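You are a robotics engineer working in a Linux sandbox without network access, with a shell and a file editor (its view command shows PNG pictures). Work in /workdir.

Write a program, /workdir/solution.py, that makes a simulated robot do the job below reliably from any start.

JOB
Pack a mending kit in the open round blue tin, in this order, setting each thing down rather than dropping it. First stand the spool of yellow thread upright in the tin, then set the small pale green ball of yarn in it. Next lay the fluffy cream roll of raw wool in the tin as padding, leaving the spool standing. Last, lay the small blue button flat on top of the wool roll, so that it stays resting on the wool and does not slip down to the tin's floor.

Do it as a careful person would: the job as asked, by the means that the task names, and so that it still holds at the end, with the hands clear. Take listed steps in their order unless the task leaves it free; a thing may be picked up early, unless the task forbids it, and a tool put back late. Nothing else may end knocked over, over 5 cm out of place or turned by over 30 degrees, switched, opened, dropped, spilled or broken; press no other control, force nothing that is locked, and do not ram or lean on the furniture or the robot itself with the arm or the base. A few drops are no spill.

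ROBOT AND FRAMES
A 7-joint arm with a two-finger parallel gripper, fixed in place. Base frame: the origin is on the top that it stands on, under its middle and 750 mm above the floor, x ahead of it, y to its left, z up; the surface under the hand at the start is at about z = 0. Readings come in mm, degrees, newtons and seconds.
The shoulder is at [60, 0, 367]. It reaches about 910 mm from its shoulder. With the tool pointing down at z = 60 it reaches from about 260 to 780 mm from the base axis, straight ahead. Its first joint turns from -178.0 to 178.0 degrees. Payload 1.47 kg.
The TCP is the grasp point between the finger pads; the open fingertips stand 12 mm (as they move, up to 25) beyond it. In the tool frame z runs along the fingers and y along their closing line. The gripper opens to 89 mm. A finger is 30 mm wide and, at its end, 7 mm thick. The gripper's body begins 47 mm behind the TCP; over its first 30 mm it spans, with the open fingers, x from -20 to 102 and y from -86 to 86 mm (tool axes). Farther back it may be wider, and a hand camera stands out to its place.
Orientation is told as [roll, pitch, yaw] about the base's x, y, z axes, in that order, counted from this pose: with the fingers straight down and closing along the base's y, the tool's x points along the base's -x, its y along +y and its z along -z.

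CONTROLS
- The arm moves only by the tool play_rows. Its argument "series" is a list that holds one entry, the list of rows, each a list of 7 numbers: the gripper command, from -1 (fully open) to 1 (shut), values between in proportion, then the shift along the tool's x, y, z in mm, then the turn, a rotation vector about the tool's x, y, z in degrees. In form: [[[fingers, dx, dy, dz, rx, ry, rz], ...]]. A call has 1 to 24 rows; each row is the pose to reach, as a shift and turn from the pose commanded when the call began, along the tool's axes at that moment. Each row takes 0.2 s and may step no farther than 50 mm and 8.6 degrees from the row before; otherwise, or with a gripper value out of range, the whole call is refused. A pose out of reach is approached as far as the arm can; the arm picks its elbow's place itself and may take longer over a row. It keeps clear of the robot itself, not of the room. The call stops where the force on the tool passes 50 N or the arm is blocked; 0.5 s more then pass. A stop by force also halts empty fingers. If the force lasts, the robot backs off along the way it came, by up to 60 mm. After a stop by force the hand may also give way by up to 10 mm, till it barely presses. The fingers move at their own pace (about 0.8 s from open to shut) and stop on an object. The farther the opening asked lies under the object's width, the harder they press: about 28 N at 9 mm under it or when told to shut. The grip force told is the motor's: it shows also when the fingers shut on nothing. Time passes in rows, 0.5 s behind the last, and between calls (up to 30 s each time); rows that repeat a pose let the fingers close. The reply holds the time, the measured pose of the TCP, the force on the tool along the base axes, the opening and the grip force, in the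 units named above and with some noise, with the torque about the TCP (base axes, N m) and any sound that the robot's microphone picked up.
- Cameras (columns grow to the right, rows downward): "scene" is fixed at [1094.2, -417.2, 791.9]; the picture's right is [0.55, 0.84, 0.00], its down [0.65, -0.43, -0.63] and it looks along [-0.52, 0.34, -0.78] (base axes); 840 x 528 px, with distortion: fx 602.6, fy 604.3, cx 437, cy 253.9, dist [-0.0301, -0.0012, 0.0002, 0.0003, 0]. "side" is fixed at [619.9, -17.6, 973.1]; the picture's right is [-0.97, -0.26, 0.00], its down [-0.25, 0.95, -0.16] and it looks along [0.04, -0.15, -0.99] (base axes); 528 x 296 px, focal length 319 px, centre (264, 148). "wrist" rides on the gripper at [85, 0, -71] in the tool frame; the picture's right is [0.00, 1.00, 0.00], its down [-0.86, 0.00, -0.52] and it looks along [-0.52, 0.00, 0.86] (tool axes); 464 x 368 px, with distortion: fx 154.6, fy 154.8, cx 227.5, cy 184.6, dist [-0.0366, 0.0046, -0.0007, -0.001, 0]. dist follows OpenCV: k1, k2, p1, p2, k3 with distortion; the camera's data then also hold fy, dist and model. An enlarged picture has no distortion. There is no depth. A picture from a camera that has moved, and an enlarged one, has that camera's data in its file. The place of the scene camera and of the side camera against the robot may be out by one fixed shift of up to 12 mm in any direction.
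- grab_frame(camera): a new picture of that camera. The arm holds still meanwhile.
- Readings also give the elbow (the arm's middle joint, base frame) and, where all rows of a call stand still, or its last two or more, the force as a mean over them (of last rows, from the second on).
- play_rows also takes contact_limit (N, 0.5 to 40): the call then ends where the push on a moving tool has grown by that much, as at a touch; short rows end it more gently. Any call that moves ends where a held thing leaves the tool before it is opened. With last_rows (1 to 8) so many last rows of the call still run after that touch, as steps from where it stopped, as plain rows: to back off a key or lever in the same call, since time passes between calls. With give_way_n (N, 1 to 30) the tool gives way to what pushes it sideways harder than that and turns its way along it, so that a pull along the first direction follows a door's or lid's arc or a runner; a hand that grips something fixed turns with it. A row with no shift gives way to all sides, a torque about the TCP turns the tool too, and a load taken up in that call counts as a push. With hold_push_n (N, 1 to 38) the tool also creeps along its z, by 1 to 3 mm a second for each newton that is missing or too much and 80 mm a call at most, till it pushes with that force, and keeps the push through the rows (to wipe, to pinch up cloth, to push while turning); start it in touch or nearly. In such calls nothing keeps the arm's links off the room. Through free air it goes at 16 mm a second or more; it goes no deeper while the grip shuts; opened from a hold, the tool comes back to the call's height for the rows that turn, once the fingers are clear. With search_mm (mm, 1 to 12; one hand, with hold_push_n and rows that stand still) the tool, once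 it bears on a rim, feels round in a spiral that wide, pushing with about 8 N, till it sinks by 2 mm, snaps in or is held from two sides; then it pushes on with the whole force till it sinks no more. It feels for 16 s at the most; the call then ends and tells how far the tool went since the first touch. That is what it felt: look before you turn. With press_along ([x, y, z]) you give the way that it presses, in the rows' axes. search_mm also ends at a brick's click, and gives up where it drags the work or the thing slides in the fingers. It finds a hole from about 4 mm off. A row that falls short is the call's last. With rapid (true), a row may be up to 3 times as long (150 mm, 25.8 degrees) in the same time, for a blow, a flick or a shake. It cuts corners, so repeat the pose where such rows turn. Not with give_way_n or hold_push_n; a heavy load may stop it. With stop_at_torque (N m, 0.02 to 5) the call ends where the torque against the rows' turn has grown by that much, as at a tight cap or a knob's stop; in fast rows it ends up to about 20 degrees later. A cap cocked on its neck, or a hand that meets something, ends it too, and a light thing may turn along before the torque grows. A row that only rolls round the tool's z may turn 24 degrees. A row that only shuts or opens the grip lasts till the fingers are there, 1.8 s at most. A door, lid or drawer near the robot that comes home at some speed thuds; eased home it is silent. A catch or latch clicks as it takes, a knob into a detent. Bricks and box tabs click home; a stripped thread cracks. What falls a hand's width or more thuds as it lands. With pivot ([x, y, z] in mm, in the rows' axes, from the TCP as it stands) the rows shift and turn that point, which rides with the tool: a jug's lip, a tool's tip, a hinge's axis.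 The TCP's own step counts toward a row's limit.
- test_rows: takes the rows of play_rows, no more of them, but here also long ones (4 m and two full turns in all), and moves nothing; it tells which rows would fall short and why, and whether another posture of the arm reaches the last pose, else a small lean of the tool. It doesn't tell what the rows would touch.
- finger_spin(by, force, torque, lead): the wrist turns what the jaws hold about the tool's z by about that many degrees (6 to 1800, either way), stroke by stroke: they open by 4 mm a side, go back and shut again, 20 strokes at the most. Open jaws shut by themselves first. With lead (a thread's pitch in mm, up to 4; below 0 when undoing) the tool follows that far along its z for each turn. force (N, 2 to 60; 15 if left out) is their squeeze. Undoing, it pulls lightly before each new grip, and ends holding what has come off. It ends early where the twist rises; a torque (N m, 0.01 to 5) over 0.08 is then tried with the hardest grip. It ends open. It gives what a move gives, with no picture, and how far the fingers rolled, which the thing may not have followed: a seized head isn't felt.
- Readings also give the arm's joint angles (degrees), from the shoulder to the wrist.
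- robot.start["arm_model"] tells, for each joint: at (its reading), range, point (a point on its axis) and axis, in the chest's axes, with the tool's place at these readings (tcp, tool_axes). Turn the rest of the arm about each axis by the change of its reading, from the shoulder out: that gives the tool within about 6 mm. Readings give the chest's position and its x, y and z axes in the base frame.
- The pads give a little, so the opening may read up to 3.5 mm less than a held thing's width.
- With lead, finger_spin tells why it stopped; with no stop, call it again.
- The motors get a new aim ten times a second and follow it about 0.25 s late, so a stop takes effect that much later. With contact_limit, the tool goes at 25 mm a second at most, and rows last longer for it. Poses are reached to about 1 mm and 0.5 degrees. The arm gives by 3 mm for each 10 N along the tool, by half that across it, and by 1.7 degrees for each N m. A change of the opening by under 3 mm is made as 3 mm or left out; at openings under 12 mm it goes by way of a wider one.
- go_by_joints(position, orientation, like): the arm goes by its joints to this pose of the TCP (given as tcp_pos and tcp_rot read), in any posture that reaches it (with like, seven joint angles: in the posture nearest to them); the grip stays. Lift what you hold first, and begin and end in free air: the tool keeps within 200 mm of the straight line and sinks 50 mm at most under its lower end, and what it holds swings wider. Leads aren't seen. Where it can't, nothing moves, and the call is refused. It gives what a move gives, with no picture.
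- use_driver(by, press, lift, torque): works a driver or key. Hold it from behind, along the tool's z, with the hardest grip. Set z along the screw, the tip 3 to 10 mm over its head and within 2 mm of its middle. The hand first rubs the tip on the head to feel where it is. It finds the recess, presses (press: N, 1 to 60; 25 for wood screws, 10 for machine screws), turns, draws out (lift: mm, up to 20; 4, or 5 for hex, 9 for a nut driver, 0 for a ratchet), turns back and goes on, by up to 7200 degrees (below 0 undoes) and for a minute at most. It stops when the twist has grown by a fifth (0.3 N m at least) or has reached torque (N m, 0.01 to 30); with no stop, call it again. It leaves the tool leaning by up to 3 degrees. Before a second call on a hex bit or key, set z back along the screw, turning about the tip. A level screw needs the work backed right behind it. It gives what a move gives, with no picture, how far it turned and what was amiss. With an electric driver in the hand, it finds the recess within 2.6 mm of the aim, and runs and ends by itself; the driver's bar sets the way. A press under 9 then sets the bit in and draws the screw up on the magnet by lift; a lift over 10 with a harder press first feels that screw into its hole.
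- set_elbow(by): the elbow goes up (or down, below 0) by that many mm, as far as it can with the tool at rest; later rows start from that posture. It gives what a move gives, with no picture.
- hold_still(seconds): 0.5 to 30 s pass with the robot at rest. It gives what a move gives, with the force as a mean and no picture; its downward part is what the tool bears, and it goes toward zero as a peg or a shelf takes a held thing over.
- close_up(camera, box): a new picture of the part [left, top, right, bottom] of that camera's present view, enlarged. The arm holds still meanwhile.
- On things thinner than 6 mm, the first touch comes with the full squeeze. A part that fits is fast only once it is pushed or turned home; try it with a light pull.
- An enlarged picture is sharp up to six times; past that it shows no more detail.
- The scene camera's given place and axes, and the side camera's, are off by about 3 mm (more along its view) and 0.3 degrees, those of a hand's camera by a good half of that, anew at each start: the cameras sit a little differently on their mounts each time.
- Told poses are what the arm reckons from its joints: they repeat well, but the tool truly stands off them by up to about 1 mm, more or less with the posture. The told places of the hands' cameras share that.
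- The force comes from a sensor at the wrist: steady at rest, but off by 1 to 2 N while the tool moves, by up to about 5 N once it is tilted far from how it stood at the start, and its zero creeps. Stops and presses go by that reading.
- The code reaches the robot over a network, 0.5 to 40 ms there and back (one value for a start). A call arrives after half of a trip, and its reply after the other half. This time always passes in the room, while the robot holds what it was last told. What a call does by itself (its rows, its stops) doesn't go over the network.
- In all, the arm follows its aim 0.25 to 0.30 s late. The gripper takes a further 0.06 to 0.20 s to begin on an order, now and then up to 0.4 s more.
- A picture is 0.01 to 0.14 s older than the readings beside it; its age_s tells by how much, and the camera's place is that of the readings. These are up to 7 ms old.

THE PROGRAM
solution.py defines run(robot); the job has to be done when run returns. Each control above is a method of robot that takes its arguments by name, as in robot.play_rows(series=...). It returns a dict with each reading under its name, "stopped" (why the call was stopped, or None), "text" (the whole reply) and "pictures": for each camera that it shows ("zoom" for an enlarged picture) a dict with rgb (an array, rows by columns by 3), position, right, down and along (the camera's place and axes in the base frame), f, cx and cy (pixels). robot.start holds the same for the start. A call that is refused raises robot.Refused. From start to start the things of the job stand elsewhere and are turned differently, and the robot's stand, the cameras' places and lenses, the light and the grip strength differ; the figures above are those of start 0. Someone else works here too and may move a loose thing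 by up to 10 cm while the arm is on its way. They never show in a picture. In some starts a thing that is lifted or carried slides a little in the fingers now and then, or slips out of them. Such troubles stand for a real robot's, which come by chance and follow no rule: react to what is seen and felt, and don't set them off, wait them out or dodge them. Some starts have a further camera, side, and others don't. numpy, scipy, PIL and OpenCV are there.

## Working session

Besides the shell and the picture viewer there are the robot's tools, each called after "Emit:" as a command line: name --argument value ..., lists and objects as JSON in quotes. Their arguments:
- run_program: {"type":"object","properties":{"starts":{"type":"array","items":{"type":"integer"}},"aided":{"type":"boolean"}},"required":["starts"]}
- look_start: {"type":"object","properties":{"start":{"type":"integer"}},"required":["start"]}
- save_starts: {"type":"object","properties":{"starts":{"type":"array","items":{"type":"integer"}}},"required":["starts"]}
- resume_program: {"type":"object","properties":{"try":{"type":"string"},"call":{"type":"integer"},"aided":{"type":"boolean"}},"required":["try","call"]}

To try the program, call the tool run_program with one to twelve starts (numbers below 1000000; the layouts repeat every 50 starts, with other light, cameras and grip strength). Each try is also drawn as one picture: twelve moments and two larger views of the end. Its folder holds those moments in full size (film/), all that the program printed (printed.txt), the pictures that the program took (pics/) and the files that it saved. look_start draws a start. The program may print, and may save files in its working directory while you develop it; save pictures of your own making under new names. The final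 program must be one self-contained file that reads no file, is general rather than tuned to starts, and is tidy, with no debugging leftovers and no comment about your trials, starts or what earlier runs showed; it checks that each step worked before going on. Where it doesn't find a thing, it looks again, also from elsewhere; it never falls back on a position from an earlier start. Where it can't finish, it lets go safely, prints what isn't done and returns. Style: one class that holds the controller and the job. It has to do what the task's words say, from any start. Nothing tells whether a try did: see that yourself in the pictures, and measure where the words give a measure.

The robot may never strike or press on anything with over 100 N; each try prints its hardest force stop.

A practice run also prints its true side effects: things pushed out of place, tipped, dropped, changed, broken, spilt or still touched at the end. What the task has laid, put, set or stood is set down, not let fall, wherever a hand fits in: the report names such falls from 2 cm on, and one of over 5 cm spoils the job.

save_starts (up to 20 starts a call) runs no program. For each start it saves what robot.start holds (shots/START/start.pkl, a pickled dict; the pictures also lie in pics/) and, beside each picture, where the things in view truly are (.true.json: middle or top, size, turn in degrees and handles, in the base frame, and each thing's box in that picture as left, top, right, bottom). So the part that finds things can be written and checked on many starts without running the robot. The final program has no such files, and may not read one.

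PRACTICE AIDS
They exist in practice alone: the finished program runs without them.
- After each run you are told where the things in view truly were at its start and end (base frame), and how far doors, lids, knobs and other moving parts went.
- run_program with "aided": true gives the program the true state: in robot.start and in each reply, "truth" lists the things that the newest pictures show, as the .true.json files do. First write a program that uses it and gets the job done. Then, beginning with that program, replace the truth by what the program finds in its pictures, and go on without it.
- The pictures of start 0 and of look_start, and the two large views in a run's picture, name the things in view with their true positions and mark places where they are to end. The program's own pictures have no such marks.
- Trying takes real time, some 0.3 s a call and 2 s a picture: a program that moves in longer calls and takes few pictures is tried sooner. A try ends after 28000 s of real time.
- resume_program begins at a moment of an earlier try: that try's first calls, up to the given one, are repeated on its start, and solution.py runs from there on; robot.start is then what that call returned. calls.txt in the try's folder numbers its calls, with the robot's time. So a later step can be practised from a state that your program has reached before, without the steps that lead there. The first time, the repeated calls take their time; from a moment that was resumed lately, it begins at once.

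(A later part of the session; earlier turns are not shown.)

```bash
cd /workdir && ls && ls dev && wc -l dev/part_*.py dev/dbg.py && cat dev/build.sh && cat dev/part_a.py
```

```text
__pycache__
dev
pics
runs
shots
solution.py
start0
base.py
build.sh
core.py
dbg.py
geo.py
kit.py
m1.png
m2.png
mont.py
part_a.py
part_b.py
part_c.py
part_d.py
part_v.py
showv.py
st1.py
st2.py
st3.py
summ.py
  255 dev/part_a.py
   87 dev/part_b.py
   71 dev/part_c.py
  203 dev/part_d.py
    0 dev/part_v.py
   69 dev/dbg.py
  685 total
#!/bin/bash
# usage: build.sh truth|debug|final
cd /workdir
cat dev/part_a.py dev/part_b.py dev/part_v.py dev/part_c.py dev/part_d.py > dev/kit.py
cp dev/kit.py solution.py
case $1 in truth) sed s/USE_TRUTH_FLAG/True/ dev/dbg.py >> solution.py;; debug) sed s/USE_TRUTH_FLAG/False/ dev/dbg.py >> solution.py;; esac
python3 -m py_compile solution.py
"""Pack a mending kit into the blue tin: spool, yarn ball, wool roll, and a button on the wool.

Lengths are in mm and angles in degrees, in the base frame. Things are found in the hand camera's
pictures, and what stands around them is measured by stereo. Each grip and each way down is the one
that keeps a model of the hand clearest of it. Things are set down by touch and checked by sight.
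"""
import itertools

import cv2
import numpy as np
from scipy.spatial.transform import Rotation

UP = np.array([0.0, 0.0, 1.0])
LEVEL = np.array([1.0, 1.0, 0.0])

# The robot: the tool's axes with the fingers down, and the lens in those axes.
DOWN_AXES = np.diag([-1.0, 1.0, -1.0])
LENS, LENS_TILT = np.array([85.0, 0.0, -71.0]), 31.2
SHOULDER = np.array([60.0, 0.0, 367.0])
ARM_LENGTH, WRIST_BACK, WRIST_SIDE = 648.0, 246.8, 76.0
FULL_GAP = 88.8
SAFE_HEIGHT, VIEW_HEIGHT, SEARCH_HEIGHT = 250.0, 350.0, 420.0

# The things: (length, width, height), and the finger gaps at which each one is held.
TIN_RADIUS, TIN_HEIGHT, TIN_FLOOR = 97.0, 85.0, 4.0
SIZE = {"spool": (28, 28, 43), "ball": (29, 29, 29), "wool": (84, 39, 21), "button": (22, 22, 4)}
HELD_GAP = {"spool": (20, 32), "ball": (18, 33), "wool": (29, 46), "button": (16, 25)}
STEPS = {"spool": "stand the yellow spool in the tin", "ball": "set the green yarn ball in the tin",
         "wool": "lay the wool roll in the tin", "button": "lay the blue button on the wool"}
# Where each thing best lies, from the tin's middle: away from the robot, and to its left.
BEST_SPOT = {"spool": (5, 64), "ball": (0, -56), "wool": (25, 0)}


class MendingKit:
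    """The arm's controller, its eyes and the packing job."""

    def __init__(self, robot):
        self.robot = robot
        self.state = robot.start
        self.grip = -1.0
        self.tin = None
        self.seen = {}
        self.packed = {}
        self.clutter = np.empty((0, 3))
        self.held = None
        self.way = None

    # ------------------------------------------------------------------ geometry

    @staticmethod
    def unit(angle):
        return np.array([np.cos(np.radians(angle)), np.sin(np.radians(angle)), 0.0])

    @staticmethod
    def heading(vector):
        return np.degrees(np.arctan2(vector[1], vector[0]))

    @staticmethod
    def apart(one, other):
        return np.hypot(*(one[:2] - other[:2]))

    @staticmethod
    def wrapped(angle):
        return (angle + 180) % 360 - 180

    def outward(self, point):
        return self.heading(point - SHOULDER)

    @staticmethod
    def leaned(yaw, lean):
        """Tool axes with the camera on the side `yaw` and the fingers leaning toward the vector `lean`."""
        level = Rotation.from_euler("z", yaw + 180, degrees=True)
        return (Rotation.from_rotvec([lean[1], -lean[0], 0], degrees=True) * level).as_matrix() @ DOWN_AXES

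    def tilted(self, yaw, tilt, sideways=0.0):
        """Tool axes tilted about the closing line; a positive tilt lifts the camera."""
        return self.leaned(yaw, tilt * self.unit(yaw) + sideways * self.unit(yaw + 90))

    def yaw_and_lean(self, axes):
        lean = self.unit(self.heading(axes[:, 2])) * np.degrees(np.arccos(np.clip(-axes[2, 2], -1, 1)))
        return self.heading(Rotation.from_rotvec([-lean[1], lean[0], 0], degrees=True).apply(axes[:, 0])), lean

    @staticmethod
    def wrist(point, axes):
        back = point - WRIST_BACK * axes[:, 2]
        out = back - SHOULDER
        out -= (out @ axes[:, 2]) * axes[:, 2]
        return back - WRIST_SIDE * out / np.linalg.norm(out)

    def spare_reach(self, point, axes):
        """How much farther the arm could stretch at this pose; below zero where it is out of reach."""
        span = np.linalg.norm(self.wrist(point, axes) - SHOULDER)
        return min(ARM_LENGTH - span, span - 200)

    # ------------------------------------------------------------------ motion

    def pose(self):
        turn = Rotation.from_euler("xyz", self.state["tcp_rot"], degrees=True)
        return np.array(self.state["tcp_pos"], float), turn.as_matrix() @ DOWN_AXES

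    def play(self, path, **options):
        """Run through up to 24 poses; False if the call was stopped."""
        start, axes = self.pose()
        rows = [[self.grip, *axes.T @ (point - start), *Rotation.from_matrix(axes.T @ turned).as_rotvec(degrees=True)]
                for point, turned in path]
        self.state = self.robot.play_rows(series=[np.array(rows).tolist()], **options)
        return not self.state["stopped"]

    def route(self, begin, end, step):
        """Poses on a straight line, rolling the way that the last joint has room for."""
        (start, now), (target, axes) = begin, end
        (yaw, lean), (end_yaw, end_lean) = self.yaw_and_lean(now), self.yaw_and_lean(axes)
        roll = self.state["joint angles"][6] + self.wrapped(self.outward(target) - self.outward(start))
        turn = self.wrapped(end_yaw - yaw)
        turn = min((turn - 360, turn, turn + 360), key=lambda t: abs(roll - t) + 0.2 * abs(t))
        count = int(max(np.linalg.norm(target - start) / step, (abs(turn) + np.linalg.norm(end_lean - lean)) / 7)) + 1
        return [(start + s * (target - start), self.leaned(yaw + s * turn, lean + s * (end_lean - lean)))
                for s in np.linspace(0, 1, count + 1)[1:]]

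    def move(self, target, axes=None, step=40.0, rest=0, **options):
        """Go straight to a pose and stay for `rest` rows; False if stopped."""
        path = self.route(self.pose(), (target, self.pose()[1] if axes is None else axes), step)
        path += path[-1:] * rest
        return all(self.play(path[k:k + 24], **options) for k in range(0, len(path), 24))

    @staticmethod
    def on_way(way, height):
        """The point of a way in at some height."""
        return np.array([np.interp(height, way["corners"][:, 2], values) for values in way["corners"].T])

    def follow(self, height, step=20.0, rest=0, **options):
        """Go up or down the present way in to some height; False if stopped."""
        now = self.pose()[0][2]
        low, high = sorted((now, height))
        corners = [c for c in self.way["corners"] if low + 2 < c[2] < high - 2][::1 if height > now else -1]
        return (all(self.move(corner, self.way["axes"], step, **options) for corner in corners)
                and self.move(self.on_way(self.way, height), self.way["axes"], step, rest, **options))

    def rise(self):
        """Bring the hand above everything on the table, leaving the way it came in."""
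        if self.way:
            self.follow(SAFE_HEIGHT)
            self.way = None
        point = self.pose()[0]
        if point[2] < SAFE_HEIGHT - 15:
            self.move(point * LEVEL + SAFE_HEIGHT * UP)

    def set_gap(self, gap):
        self.grip = float(np.clip(1 - 2 * gap / FULL_GAP, -1, 1))

    def fingers(self, gap):
        self.set_gap(gap)
        self.play([self.pose()] * 3)

    def touch_down(self, point, axes, beyond):
        """Sink to where a touch is expected, and up to `beyond` farther; the height of the touch, or None."""
        last = np.inf
        while not self.move(point - beyond * UP, axes, step=0.8, contact_limit=2.0):
            height = self.pose()[0][2]
            if height < point[2] + 2 or height > last - 1:
                return height
            last = height
        return None

    # ------------------------------------------------------------------ room for the hand

    @staticmethod
    def tip(gap):
        """How far the fingertips stand beyond the TCP."""
        return np.sqrt(55.0 ** 2 - (gap / 2 - 8.9) ** 2) - 30

    def hand(self, gap):
        """Rounded boxes (middle, half size, radius, in tool axes) that cover the hand's half at y > 0."""
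        side, tip = gap / 2, self.tip(gap)
        hinge, knuckle = np.array([side + 11, tip - 46]), np.array([44.5 + 0.44 * gap, -41 - 0.27 * gap])
        finger = [[0, side + 3.5, tip - 19, 15, 3.5, 19, 0], [0, side + 9.5, tip - 27, 8, 3.5, 19, 0],
                  [0, side + 6, tip - 56, 8, 5, 10, 6], [0, knuckle[0] - 8, knuckle[1] - 14, 2, 5, 14, 5]]
        link = [[0, *(hinge + share * (knuckle - hinge)), 2, 2, 2, 5] for share in (0.25, 0.5, 0.75)]
        body = [[0, 0, -70, 16, 41, 14, 10], [0, 0, -115, 17, 33, 25, 18], [0, 0, -205, 0, 0, 45, 44],
                [-43, 0, -105, 12, 19, 25, 0]]
        camera = [[91, 0, -81, 5, 4, 5, 11]] + [[x, 0, z, 0, 0, 0, 11] for x, z in ((72, -95), (55, -107), (40, -118))]
        return np.array(finger + link + body + camera, np.float32)

    def clearance(self, point, axes, parts, cloud):
        """The least distance, up to 20, from the hand's parts and the wrist to the cloud's points."""
        if not len(cloud):
            return 20.0
        local = ((cloud - point) @ axes).astype(np.float32).T
        local[1] = np.abs(local[1])
        near = local[:, (local[0] > -85) & (local[0] < 128) & (local[1] < 105) & (local[2] < 85)]
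        least = min(20.0, np.linalg.norm(cloud - self.wrist(point, axes), axis=1).min() - 55)
        if near.size:
            out = np.abs(near[None] - parts[:, :3, None]) - parts[:, 3:6, None]
            gaps = np.sqrt((np.maximum(out, 0) ** 2).sum(1)) + np.minimum(out.max(1), 0) - parts[:, 6:]
            least = min(least, gaps.min())
        return float(least)

    def crowding(self, poses, parts, clouds):
        """A cost for coming near the low and the tall obstacles, and the least clearance."""
        least = [min(self.clearance(point, axes, parts, cloud) for point, axes in poses) for cloud in clouds]
        return max(0, 9 - least[0]) ** 2 / 6 + max(0, 15 - least[1]) ** 2 / 10, min(least)

    def circle(self, centre, radius, levels):
        angles = np.arange(0, 360, 200 / radius)
        return np.array([centre * LEVEL + radius * self.unit(a) + z * UP for a in angles for z in levels])

    def outline(self, name, thing):
        """Points on a known thing's surface."""
        length, width, height = SIZE[name]
        if name == "spool" and thing["lying"]:
            length, height = height, length
        centres = [thing["at"] + s * self.unit(thing["yaw"]) for s in np.arange(width - length, length - width + 1, 15) / 2]
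        return np.vstack([self.circle(c, width / 2, thing["at"][2] + height * np.array([0.3, 0.65, 1])) for c in centres])

    def obstacles(self, without=()):
        """The low and the tall points that the hand has to keep off."""
        wall = self.circle(self.tin, TIN_RADIUS, np.linspace(5, TIN_HEIGHT, 9))
        inside = [self.outline(name, thing) for name, thing in self.packed.items() if name not in without]
        outside = self.clutter[np.hypot(*(self.clutter - self.tin)[:, :2].T) > TIN_RADIUS + 7]
        cloud = np.vstack([wall, outside, *inside])
        return cloud[cloud[:, 2] < 60], cloud[cloud[:, 2] >= 60]

    def best_way(self, options, clouds, keep=40):
        """Of the options (cost, point, axes, gap, load), the cheapest one, with a way in to it."""
        ranked = []
        for option in sorted(options, key=lambda o: o["cost"]):
            if len(ranked) >= keep and option["cost"] > ranked[keep - 1][0]:
                break
            spare = self.spare_reach(option["point"], option["axes"])
            if spare > 1:
                cost, least = self.crowding([(option["point"], option["axes"])], option["parts"], clouds)
                ranked.append((option["cost"] + cost + max(0, 10 - spare) ** 2 / 15, option))
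                ranked.sort(key=lambda entry: entry[0])
        best = None
        for floor_cost, option in ranked[:keep]:
            if best and floor_cost > best["total"]:
                break
            point, axes = option["point"], option["axes"]
            parts = np.vstack([option["parts"], option["load"]])
            for lift, back in itertools.product((12, 40), (0, 35, 70, 110, 150)):
                turn = point + lift * UP
                corner = turn - back * axes[:, 2]
                top = corner * LEVEL + max(SAFE_HEIGHT, corner[2]) * UP
                poses = [(p, axes) for a, b in ((turn, corner), (corner, top))
                         for p in np.linspace(a, b, int(np.linalg.norm(b - a) / 14) + 2)]
                if min(self.spare_reach(*pose) for pose in poses) < 1:
                    continue
                cost, least = self.crowding(poses, parts, clouds)
                total = floor_cost + cost / 2 + back / 300 + lift / 100
                if not best or total < best["total"]:
                    least = min(least, self.crowding([(point, axes)], option["parts"], clouds)[1])
                    best = dict(option, total=total, least=least, corners=np.array([point, turn, corner, top]))
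                if cost == 0:
                    break
        return best
```

```bash
cd /workdir && cat dev/part_b.py dev/part_c.py
```

```text
    # ------------------------------------------------------------------ pictures and stereo

    @staticmethod
    def plane_map(picture, height):
        """The homography from (x, y) at some height to a picture's pixels."""
        lens = np.array([[picture["f"], 0, picture["cx"]], [0, picture.get("fy", picture["f"]), picture["cy"]], [0, 0, 1]])
        camera = lens @ np.array([picture["right"], picture["down"], picture["along"]])
        return np.column_stack([camera[:, :2], camera @ (height * UP - picture["position"])])

    def photo(self, box):
        return self.robot.close_up(camera="wrist", box=[int(side) for side in box])["pictures"]["zoom"]

    def wide_photo(self):
        """The part of the hand camera's view that the hand leaves free."""
        return self.photo((98, 0, 365, 215))

    def photo_of(self, point, radius):
        """A close-up that shows at least `radius` around a point."""
        camera = self.robot.start["pictures"]["wrist"]
        tcp, axes = self.pose()
        x, y, z = axes.T @ (point - tcp) - LENS
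        sine, cosine = np.sin(np.radians(LENS_TILT)), np.cos(np.radians(LENS_TILT))
        scale = camera["f"] / (z * cosine - x * sine)
        size = np.array(camera["rgb"].shape[1::-1])
        half = np.minimum(max(radius * scale, 31) * size / size[1], size / 2)
        middle = np.clip([camera["cx"] + y * scale, camera["cy"] - (x * cosine + z * sine) * scale], half, size - half)
        return self.photo(np.r_[middle - half, middle + half])

    def look_down(self, lens, yaw):
        """Bring the hand camera to a place, looking straight down, or as near to it as the arm reaches."""
        axes = self.tilted(yaw, LENS_TILT)
        point = lens - axes @ LENS
        while self.spare_reach(point, axes) < 15:
            point = point + 10 * self.unit(self.outward(point)) * (1 if self.apart(point, SHOULDER) < 550 else -1)
        self.rise()
        if not self.move(point, axes, rest=3):
            raise RuntimeError("the arm was stopped on its way to a viewpoint")

    def heights(self, first, second, top):
        """The height of each pixel of the first picture, from a second one taken a step aside."""
        rows, columns = first["rgb"].shape[:2]
        warp = self.plane_map(second, 0) @ np.linalg.inv(self.plane_map(first, 0))
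        other = cv2.warpPerspective(second["rgb"], warp, (columns, rows), flags=cv2.INTER_CUBIC | cv2.WARP_INVERSE_MAP)
        base = np.array([first["right"], first["down"]]) @ (second["position"] - first["position"])
        quarters = round(self.heading(base) / 90)
        depth, scale = first["position"][2], first["f"] * np.linalg.norm(base)
        span = int((scale / (depth - top) - scale / depth + 6) / 16 + 1) * 16
        pair = [cv2.copyMakeBorder(np.uint8(255 * (np.rot90(rgb, quarters) / 255) ** 0.6), 0, 0, span, 8, cv2.BORDER_CONSTANT)
                for rgb in (first["rgb"], other)]
        matcher = cv2.StereoSGBM_create(-6, span, 3, P1=108, P2=864, disp12MaxDiff=1, preFilterCap=31, uniquenessRatio=8,
                                        speckleWindowSize=60, speckleRange=1, mode=cv2.STEREO_SGBM_MODE_HH)
        shift = np.rot90(matcher.compute(*pair)[:, span:-8], -quarters) / 16.0
        return np.where(shift >= -6, depth - scale / (shift + scale / depth), np.nan)

    def cloud(self, pictures, top, cell):
        """Points above the table on which two stereo pairs agree, one to a cell."""
        first = pictures[0]
        one, other = (self.heights(first, picture, top) for picture in pictures[1:])
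        height = (one + other) / 2
        solid = np.uint8((np.abs(one - other) < 10) & (np.minimum(one, other) > 5))
        rows, columns = np.nonzero(cv2.morphologyEx(solid, cv2.MORPH_OPEN, np.ones((4, 4))))
        rays = (np.outer(columns - first["cx"], first["right"]) + np.outer(rows - first["cy"], first["down"])
                + first["f"] * first["along"])
        points = first["position"] + rays * ((height[rows, columns] - first["position"][2]) / rays[:, 2])[:, None]
        below = np.minimum(points[:, 2] / 3, 11)[:, None] * UP
        points = np.vstack([points, points - below, points - 2 * below])
        _, index, counts = np.unique(points // [cell, cell, 2 * cell], axis=0, return_inverse=True, return_counts=True)
        return (np.column_stack([np.bincount(index.ravel(), values) for values in points.T]) / counts[:, None])[counts > 4]

    def map_clutter(self, name, thing, wide, close):
        """Measure what stands around a thing from two more views, a step to the side and a step ahead."""
        point, axes = self.pose()
        wides, closes = [wide], [close]
        for aside in (close["right"], close["down"]):
            self.move(point + 32 * aside * LEVEL, axes, rest=3)
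            wides.append(self.wide_photo())
            closes.append(self.photo_of(thing["at"], 85))
        far, near = self.cloud(wides, 235, 6), self.cloud(closes, 100, 3)
        far_off, near_off = (np.hypot(*(points - thing["at"])[:, :2].T) for points in (far, near))
        points = np.vstack([far[((far_off > 60) | (far[:, 2] > 60)) & (far_off < 330)], near[(near_off <= 62) & (near[:, 2] <= 62)]])
        length, width, height = SIZE[name]
        if thing["lying"]:
            length, height = height, length
        along, across = (np.abs((points - thing["at"]) @ self.unit(thing["yaw"] + turn)) for turn in (0, 90))
        own = np.hypot(np.maximum(along - (length - width) / 2, 0), across) < width / 2 + (10 if name == "wool" else 6)
        self.clutter = points[~own | (points[:, 2] > height + 25)]

    # ------------------------------------------------------------------ choosing grips and places

    def grip_option(self, name, thing, cost, point, axes, gap, yaw, tilt):
        """A grip at a pose, with the balls that cover the thing once it is in the fingers."""
        length, width, height = SIZE[name]
        along = self.unit(yaw)
        if name == "spool":
            centres = [14 * UP + s * along for s in (-8, 8)] if thing["lying"] else [13 * UP, 30 * UP]
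        else:
            centres = [height / 2 * UP + s * along for s in np.arange(width - length, length - width + 1, 22.5) / 2]
        load = [[*axes.T @ (thing["at"] + c - point) * [1, 0, 1], 0, 0, 0, min(width / 2, 16)] for c in centres]
        cost += (tilt / 22) ** 2 + abs(self.wrapped(yaw - self.outward(point))) / 200
        return dict(name=name, cost=cost, point=point, axes=axes, gap=gap, tilt=tilt, parts=self.hand(gap),
                    load=np.array(load, np.float32), foot=self.tilted(yaw, tilt).T @ (thing["at"] - point) * [1, 0, 1])

    def pinch_point(self, spot, axes, gap, above, bite):
        """The TCP at which the pads stop `above` a spot and are centred on it `bite` higher up."""
        sign = 1 if axes[2, 0] >= 0 else -1
        slope = max(abs(axes[2, 0] / axes[2, 2]), 1e-3)
        inset = (min(bite / slope, 30 * np.hypot(1, slope) - bite * slope) - bite * slope) / 2
        corner = axes @ [-15 * sign, 0, self.tip(gap)]
        return spot - corner - sign * inset * self.unit(self.heading(axes[:, 0])) + above * UP

    def grips(self, name, thing):
        """All the ways to take a thing, each with a cost that grows with how awkward it is."""
        at, out = thing["at"], self.outward(thing["at"])
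        if name == "wool":
            for flip, skew, tilt, sideways, shift, room in itertools.product(
                    (0, 180), (0, -10, 10, -20, 20, -30, 30), (0, 8, 16, 24, 30, 36, 42), (0, -8, 8), (0, -14, 14), (20, 12)):
                yaw = thing["yaw"] + flip + skew
                gap = 39 / np.cos(np.radians(skew)) + 32 * np.tan(np.radians(abs(skew))) + room
                axes = self.tilted(yaw, tilt, sideways)
                point = self.pinch_point(at + shift * self.unit(thing["yaw"]), axes, 39, 2 + abs(sideways) / 2, 9)
                cost = (skew / 14) ** 2 + abs(sideways) / 2 + abs(shift) / 9 + (20 - room) / 5
                if abs(self.wrapped(yaw - out)) <= 160:
                    yield self.grip_option(name, thing, cost, point, axes, gap, yaw, tilt)
            return
        for yaw, tilt in itertools.product(out + np.arange(-160, 161, 8), (-12, -6, 0, 6, 12, 18, 24, 28, 32, 36, 39, 42, 45, 48)):
            axes = self.tilted(yaw, tilt)
            if name == "button":
                choices = [((34 - gap) ** 2 / 12, self.pinch_point(at, axes, 22, 0.5, 2.6), gap) for gap in (34, 30, 27)]
            elif name == "ball":
                choices = [((46 - gap) / 4, self.pinch_point(at, axes, 25, 3, 11), gap) for gap in (46, 39)]
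            else:
                choices = [(cost + (44 - gap) / 4, at + 41 * UP - axes @ [x * np.clip(tilt / 30, -1, 1), 0, z], gap)
                           for cost, x, z in ((0, 4, 4), (1, 7, 11), (3, 9, 17)) for gap in (44, 38)]
            for cost, point, gap in choices:
                yield self.grip_option(name, thing, cost, point, axes, gap, yaw, tilt)

    def places(self):
        """All the ways to set the held thing down at the tilt at which it was taken."""
        held, out = self.held, self.outward(self.tin)
        name = held["name"]
        if name == "button":
            wool = self.packed["wool"]
            choices = [(wool["at"] + shift * self.unit(wool["yaw"]) + SIZE["wool"][2] * UP, wool["yaw"] + flip + skew,
                        abs(shift) / 3 + abs(skew) / 15)
                       for shift, flip, skew in itertools.product((0, -7, 7, -14, 14), (0, 180), range(-90, 90, 15))]
        else:
            best = self.tin + BEST_SPOT[name][0] * self.unit(out) + BEST_SPOT[name][1] * self.unit(out + 90)
            spots = [best + 12 * np.array([i, j, 0]) + TIN_FLOOR * UP for i in range(-12, 13) for j in range(-12, 13)]
            choices = [(spot, out + yaw, self.apart(spot, best) / 8 + (abs(np.sin(np.radians(yaw))) * 4 if name == "wool" else 0))
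                       for spot in spots if self.apart(spot, self.tin) < TIN_RADIUS - 25 for yaw in range(-150, 151, 15)]
        gap = self.state["finger_gap"] + (10 if name == "button" else 15)
        parts = np.vstack([self.hand(gap), self.hand(self.state["finger_gap"])[:2], held["load"]])
        for spot, yaw, cost in choices:
            if abs(self.wrapped(yaw - out)) <= 160:
                axes = self.tilted(yaw, held["tilt"])
                yield dict(cost=cost + abs(self.wrapped(yaw - out)) / 200, point=spot - axes @ held["foot"], axes=axes,
                           gap=gap, parts=parts, load=held["load"], spot=spot, yaw=yaw)
```

```bash
cd /workdir && cat dev/part_d.py dev/dbg.py
```

```text
    # ------------------------------------------------------------------ the job

    def find_tin(self):
        """Find the tin in the fixed cameras, or else by looking around, and measure it from above."""
        guesses = [self.spot_tin(picture, None) for camera, picture in self.robot.start["pictures"].items() if camera == "scene"]
        self.rise()
        for guess in guesses:
            if guess is not None:
                out = self.outward(guess)
                self.look_down(guess - 150 * self.unit(out) + SEARCH_HEIGHT * UP, out)
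                picture = self.wide_photo()
                self.tin = self.spot_tin(picture, guess)
                if self.tin is not None:
                    self.note(picture)
                    return
        raise RuntimeError("the tin was not found")

    def note(self, picture):
        """Remember where a wide picture shows the things that are still to be packed."""
        for name in STEPS:
            thing = None if name in self.packed else self.spot(name, picture, self.tin, 480)
            if thing:
                self.seen[name] = thing["at"]

    def sees_past_tin(self, lens, point):
        """Whether the tin's wall leaves the sight of a point on the table, or on the tin's floor, free."""
        sight = np.linspace(point, point + (lens - point) * TIN_HEIGHT / lens[2], 10)
        return np.abs(np.hypot(*(sight - self.tin)[:, :2].T) - TIN_RADIUS).min() > 16

    def study(self, name, guess, views):
        """Look closely at where a thing should be; if it is near there, map what stands around it."""
        out = self.outward(guess)
        lenses = [guess * LEVEL - back * self.unit(out) + side * self.unit(out + 90) + VIEW_HEIGHT * UP
                  for back, side in ((110, 0), (70, 70), (70, -70), (40, 0), (0, 0), (0, 50), (0, -50), (-20, 0))]
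        for lens in sorted(lenses, key=lambda lens: not self.sees_past_tin(lens, guess))[:views]:
            self.look_down(lens, out)
            wide = self.wide_photo()
            self.follow_tin(wide)
            rough = self.spot(name, wide, guess, 130)
            if rough and self.apart(rough["at"], guess) > 40:
                return self.study(name, rough["at"], views - 1)
            if rough:
                close = self.photo_of(rough["at"], 85)
                thing = self.spot(name, close, rough["at"], 15)
                if thing:
                    self.seen[name] = thing["at"]
                    self.map_clutter(name, thing, wide, close)
                    return thing
        return None

    def find(self, name):
        """Find a thing where it was last seen, or else by looking all around the tin."""
        thing = self.study(name, self.seen.pop(name), 2) if name in self.seen else None
        out = self.outward(self.tin)
        for ahead, side in ((-150, 0), (40, -60), (-100, -220), (-60, 200), (60, -240), (100, 120), (-280, -120), (-280, 150)):
            if thing:
                return thing
            lens = self.tin + ahead * self.unit(out) + side * self.unit(out + 90) + SEARCH_HEIGHT * UP
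            self.look_down(lens, self.outward(lens))
            picture = self.wide_photo()
            self.follow_tin(picture)
            self.note(picture)
            thing = self.study(name, self.seen.pop(name), 2) if name in self.seen else None
        return thing

    def follow_tin(self, picture):
        """Keep up with the tin, and with what is in it, if a picture shows that it has been moved."""
        tin = self.spot_tin(picture, self.tin)
        if tin is None or self.apart(tin, self.tin) < 4:
            return False
        for thing in self.packed.values():
            thing["at"] = thing["at"] + tin - self.tin
        self.tin = tin
        return True

    def holding(self):
        low, high = HELD_GAP[self.held["name"]]
        return low < self.state["finger_gap"] < high

    def pick(self, name):
        """Take a thing and lift it a little; False if it was not there or did not stay in the fingers."""
        thing = self.find(name)
        if not thing:
            raise RuntimeError(f"the {name} was not found")
        way = self.best_way(self.grips(name, thing), self.obstacles())
        if not way or way["least"] < -4:
            return False
        self.set_gap(way["gap"])
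        self.move(way["corners"][-1], way["axes"])
        self.way = way
        if not self.follow(way["point"][2] + 50, rest=3):
            return False
        again = self.spot(name, self.photo_of(thing["at"], 60), thing["at"], 15)
        if not again or self.apart(again["at"], thing["at"]) > 6:
            return False
        way["corners"] += again["at"] - thing["at"]
        point = way["corners"][0]
        if not self.follow(point[2] + 5, step=3, rest=1, contact_limit=4.0):
            return False
        if name == "button":
            touch = self.touch_down(point - 0.5 * UP, way["axes"], 4)
            if touch is None or touch > point[2] + 2.5:
                return False
            point = point * LEVEL + (touch + 0.7) * UP
        if not self.move(point, way["axes"], step=1.5, rest=2, contact_limit=4.0):
            return False
        self.fingers(0)
        self.held = way
        if self.holding():
            self.follow(point[2] + 12, step=4)
        return self.holding()

    def carry(self, way):
        """Carry the held thing over to a way into the tin, as low as there is room; False if it is lost."""
        parts = np.vstack([self.hand(self.state["finger_gap"]), way["load"]])
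        cloud = np.vstack(self.obstacles())
        height = way["point"][2] + 125
        while height < SAFE_HEIGHT:
            route = self.route((self.on_way(self.way, height), self.way["axes"]), (self.on_way(way, height), way["axes"]), 15)
            if all(self.clearance(*pose, parts, cloud) > 15 and self.spare_reach(*pose) > 3 for pose in route):
                break
            height += 25
        height = min(height, SAFE_HEIGHT)
        if not self.follow(height):
            return False
        self.way = None
        if not self.move(self.on_way(way, height), way["axes"], step=25, rest=3):
            return False
        self.way = way
        return self.holding()

    def put(self):
        """Set the held thing down in the tin by touch and let go; False if it was lost on the way."""
        name = self.held["name"]
        for _ in range(4):
            way = self.best_way(self.places(), self.obstacles(without=["wool"] if name == "button" else []), keep=15)
            if not way or way["least"] < 0:
                raise RuntimeError(f"there is no room for the {name} in the tin")
            if not self.carry(way):
                return False
            if not self.follow_tin(self.photo((0, 0, 464, 368))) and not (name == "button" and self.follow_wool()):
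                break
        point = way["point"]
        if not self.follow(point[2] + 40) or not self.follow(point[2] + 14, step=3, contact_limit=3.0):
            return False
        if self.touch_down(point, way["axes"], 10) is None or not self.holding():
            return False
        foot = self.pose()[0] + way["axes"] @ self.held["foot"]
        self.packed[name] = dict(at=foot * LEVEL + way["spot"][2] * UP, yaw=way["yaw"], lying=False)
        self.held = None
        self.fingers(way["gap"])
        self.follow(point[2] + 30, step=5)
        return True

    def follow_wool(self):
        """Keep up with the wool in the tin if it has been moved."""
        known = self.packed["wool"]
        wool = self.spot("wool", self.photo_of(known["at"], 80), known["at"], 70)
        if not wool or self.apart(wool["at"], known["at"]) < 6:
            return False
        self.packed["wool"] = wool
        return True

    def inspect(self):
        """Look into the tin and strike off whatever is not as it should be."""
        out = self.outward(self.tin)
        self.look_down(self.tin - 130 * self.unit(out) + VIEW_HEIGHT * UP, out)
        self.follow_tin(self.wide_photo())
        picture = self.photo_of(self.tin + 20 * UP, 105)
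        for name, known in list(self.packed.items()):
            thing = self.spot(name, picture, known["at"], 20)
            if not thing:
                del self.packed[name]
                self.seen[name] = known["at"]

    def let_go(self):
        """Open the fingers where they are empty."""
        if self.held:
            self.seen[self.held["name"]] = self.pose()[0] * LEVEL
            self.fingers(self.held["gap"])
            self.held = None

    def run(self):
        try:
            self.find_tin()
            for _ in range(10):
                name = next((name for name in STEPS if name not in self.packed), None)
                if name is None:
                    break
                if self.pick(name) and self.put():
                    self.inspect()
                self.let_go()
        except (RuntimeError, self.robot.Refused) as trouble:
            print("Stopped:", trouble)
        self.rise()
        for name, step in STEPS.items():
            if name not in self.packed:
                print("Not done:", step)


def run(robot):
    MendingKit(robot).run()


import pickle, time
NAMES={'spool':'thread spool','ball':'small green yarn ball','wool':'roll of raw wool','button':'button','tin':'bobbin tin'}
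class Debug(MendingKit):
    USE_TRUTH=USE_TRUTH_FLAG
    def __init__(s,robot):
        super().__init__(robot); s.pics=[]; s.true={}; s.log=[]; s.calls=[]; s.learn(robot.start); s.stage=''
    def learn(s,o):
        for k,n in NAMES.items():
            c=[t for t in o.get('truth',[]) if t['name']==n]
            if k=='spool' and k in s.true:
                if not hasattr(s,'others'): pass
                tin=s.tin0; a=np.radians(tin['yaw']); R=np.array([[np.cos(a),np.sin(a)],[-np.sin(a),np.cos(a)]])
                c=[t for t in c if min(np.hypot(*(R@(np.array(t['centre'][:2])-tin['centre'][:2])-q)) for q in ((170,5),(170,105)))>3 or t['centre'][2]>24]
            if c: s.true[k]=c[0]
        if not hasattr(s,'tin0') and 'tin' in s.true: s.tin0=s.true['tin']
    def say(s,*a):
        s.log.append(' '.join(str(np.round(x,1) if isinstance(x,(np.ndarray,float)) else x) for x in (s.state['time_s'],)+a))
    def play(s,path,**k):
        ok=super().play(path,**k); s.learn(s.state)
        if not ok: s.say('STOP',s.state['tcp_pos'],s.state['force'],s.state['stopped'][:70])
        elif 'out of reach' in s.state['text']: s.say('SHORT',[l for l in s.state['text'].split('\n') if 'out of reach' in l][0][-110:])
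        return ok
    def photo(s,box):
        o=s.robot.close_up(camera='wrist',box=[int(b) for b in box]); s.learn(o); p=o['pictures']['zoom']
        import sys; f=sys._getframe(1); st=[]
        while f and len(st)<4: st.append(f.f_code.co_name); f=f.f_back
        p.update(truth=dict(s.true),stage=st,tcp=s.pose(),gap=s.state['finger_gap'],idx=len(s.pics),held=s.held and s.held['name'],item=s.stage,time=s.state['time_s']); s.pics.append(p); return p
    def as_thing(s,name):
        t=s.true.get(name)
        if not t: return None
        c=np.array(t['centre'],float); lying=name=='spool' and t['tilt']>45
        z=c[2]-(14 if lying else SIZE[name][2]/2); z=0 if z<2 else 4 if z<8 else 25
        return dict(at=c*LEVEL+z*UP,yaw=t.get('yaw',0),lying=lying)
    def spot(s,name,picture,near,reach,**k):
        t=s.as_thing(name)
        r=(t if t and s.apart(t['at'],near)<reach else None) if s.USE_TRUTH else super().spot(name,picture,near,reach,**k)
        s.calls.append((name,picture.get('idx'),np.array(near),reach,k,r and dict(r),None if s.tin is None else s.tin.copy()))
        if not s.USE_TRUTH: s.say('  spot',name,'pic',picture.get('idx'),reach,*([r['at'],round(r['yaw']),'lying'*r['lying'],round(r.get('score',0),2)] if r else [None]),*(['err',(r['at']-t['at'])[:2]] if r and t else ['true',t['at']] if t else []))
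        return r
    def spot_tin(s,picture,near):
        t=s.true.get('tin'); t=None if not t else np.array(t['centre'])*LEVEL
        r=t if s.USE_TRUTH else super().spot_tin(picture,near)
        s.calls.append(('tin',picture.get('idx'),near,0,{},r,None))
        if not s.USE_TRUTH and (r is None or s.tin is None or s.apart(r,s.tin)>2.5): s.say('  tin pic',picture.get('idx'),r,t)
        return r
    def best_way(s,options,clouds,**k):
        t=time.process_time(); w=super().best_way(options,clouds,**k)
        if w:
            y,l=s.yaw_and_lean(w['axes'])
            s.say('way',s.stage,'yaw-out %.0f lean %.0f gap %.0f cost %.1f total %.1f least %.1f spare %.0f'%(s.wrapped(y-s.outward(w['point'])),np.linalg.norm(l),w['gap'],w['cost'],w['total'],w['least'],s.spare_reach(w['point'],w['axes'])),w['point'],'lift %.0f back %.0f'%(w['corners'][1][2]-w['point'][2],np.linalg.norm(w['corners'][2]-w['corners'][1])),'cpu %.1f'%(time.process_time()-t),[len(c) for c in clouds])
        else: s.say('NO WAY')
        return w
    def pick(s,name):
        s.stage=name; r=super().pick(name); s.say('PICK',name,r,'gap',s.state['finger_gap'],s.brief(name)); return r
    def brief(s,name):
        t=s.true.get(name); return (t['centre'],t.get('yaw'),t.get('tilt')) if t else ''
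    def put(s):
        r=super().put(); s.say('PUT',s.stage,r,s.packed.get(s.stage,{}).get('at'),s.brief(s.stage)); return r
    def touch_down(s,point,*a,**k):
        r=super().touch_down(point,*a,**k); s.say('touch',None if r is None else r-point[2]); return r
    def inspect(s):
        r=super().inspect(); s.say('INSPECT',list(s.packed)); return r
def run(robot):
    d=Debug(robot)
    try: d.run()
    finally:
        open('log.txt','w').write('\n'.join(d.log)+'\n'); pickle.dump(dict(pics=d.pics,calls=d.calls,start=robot.start),open('rec.pkl','wb'))
```

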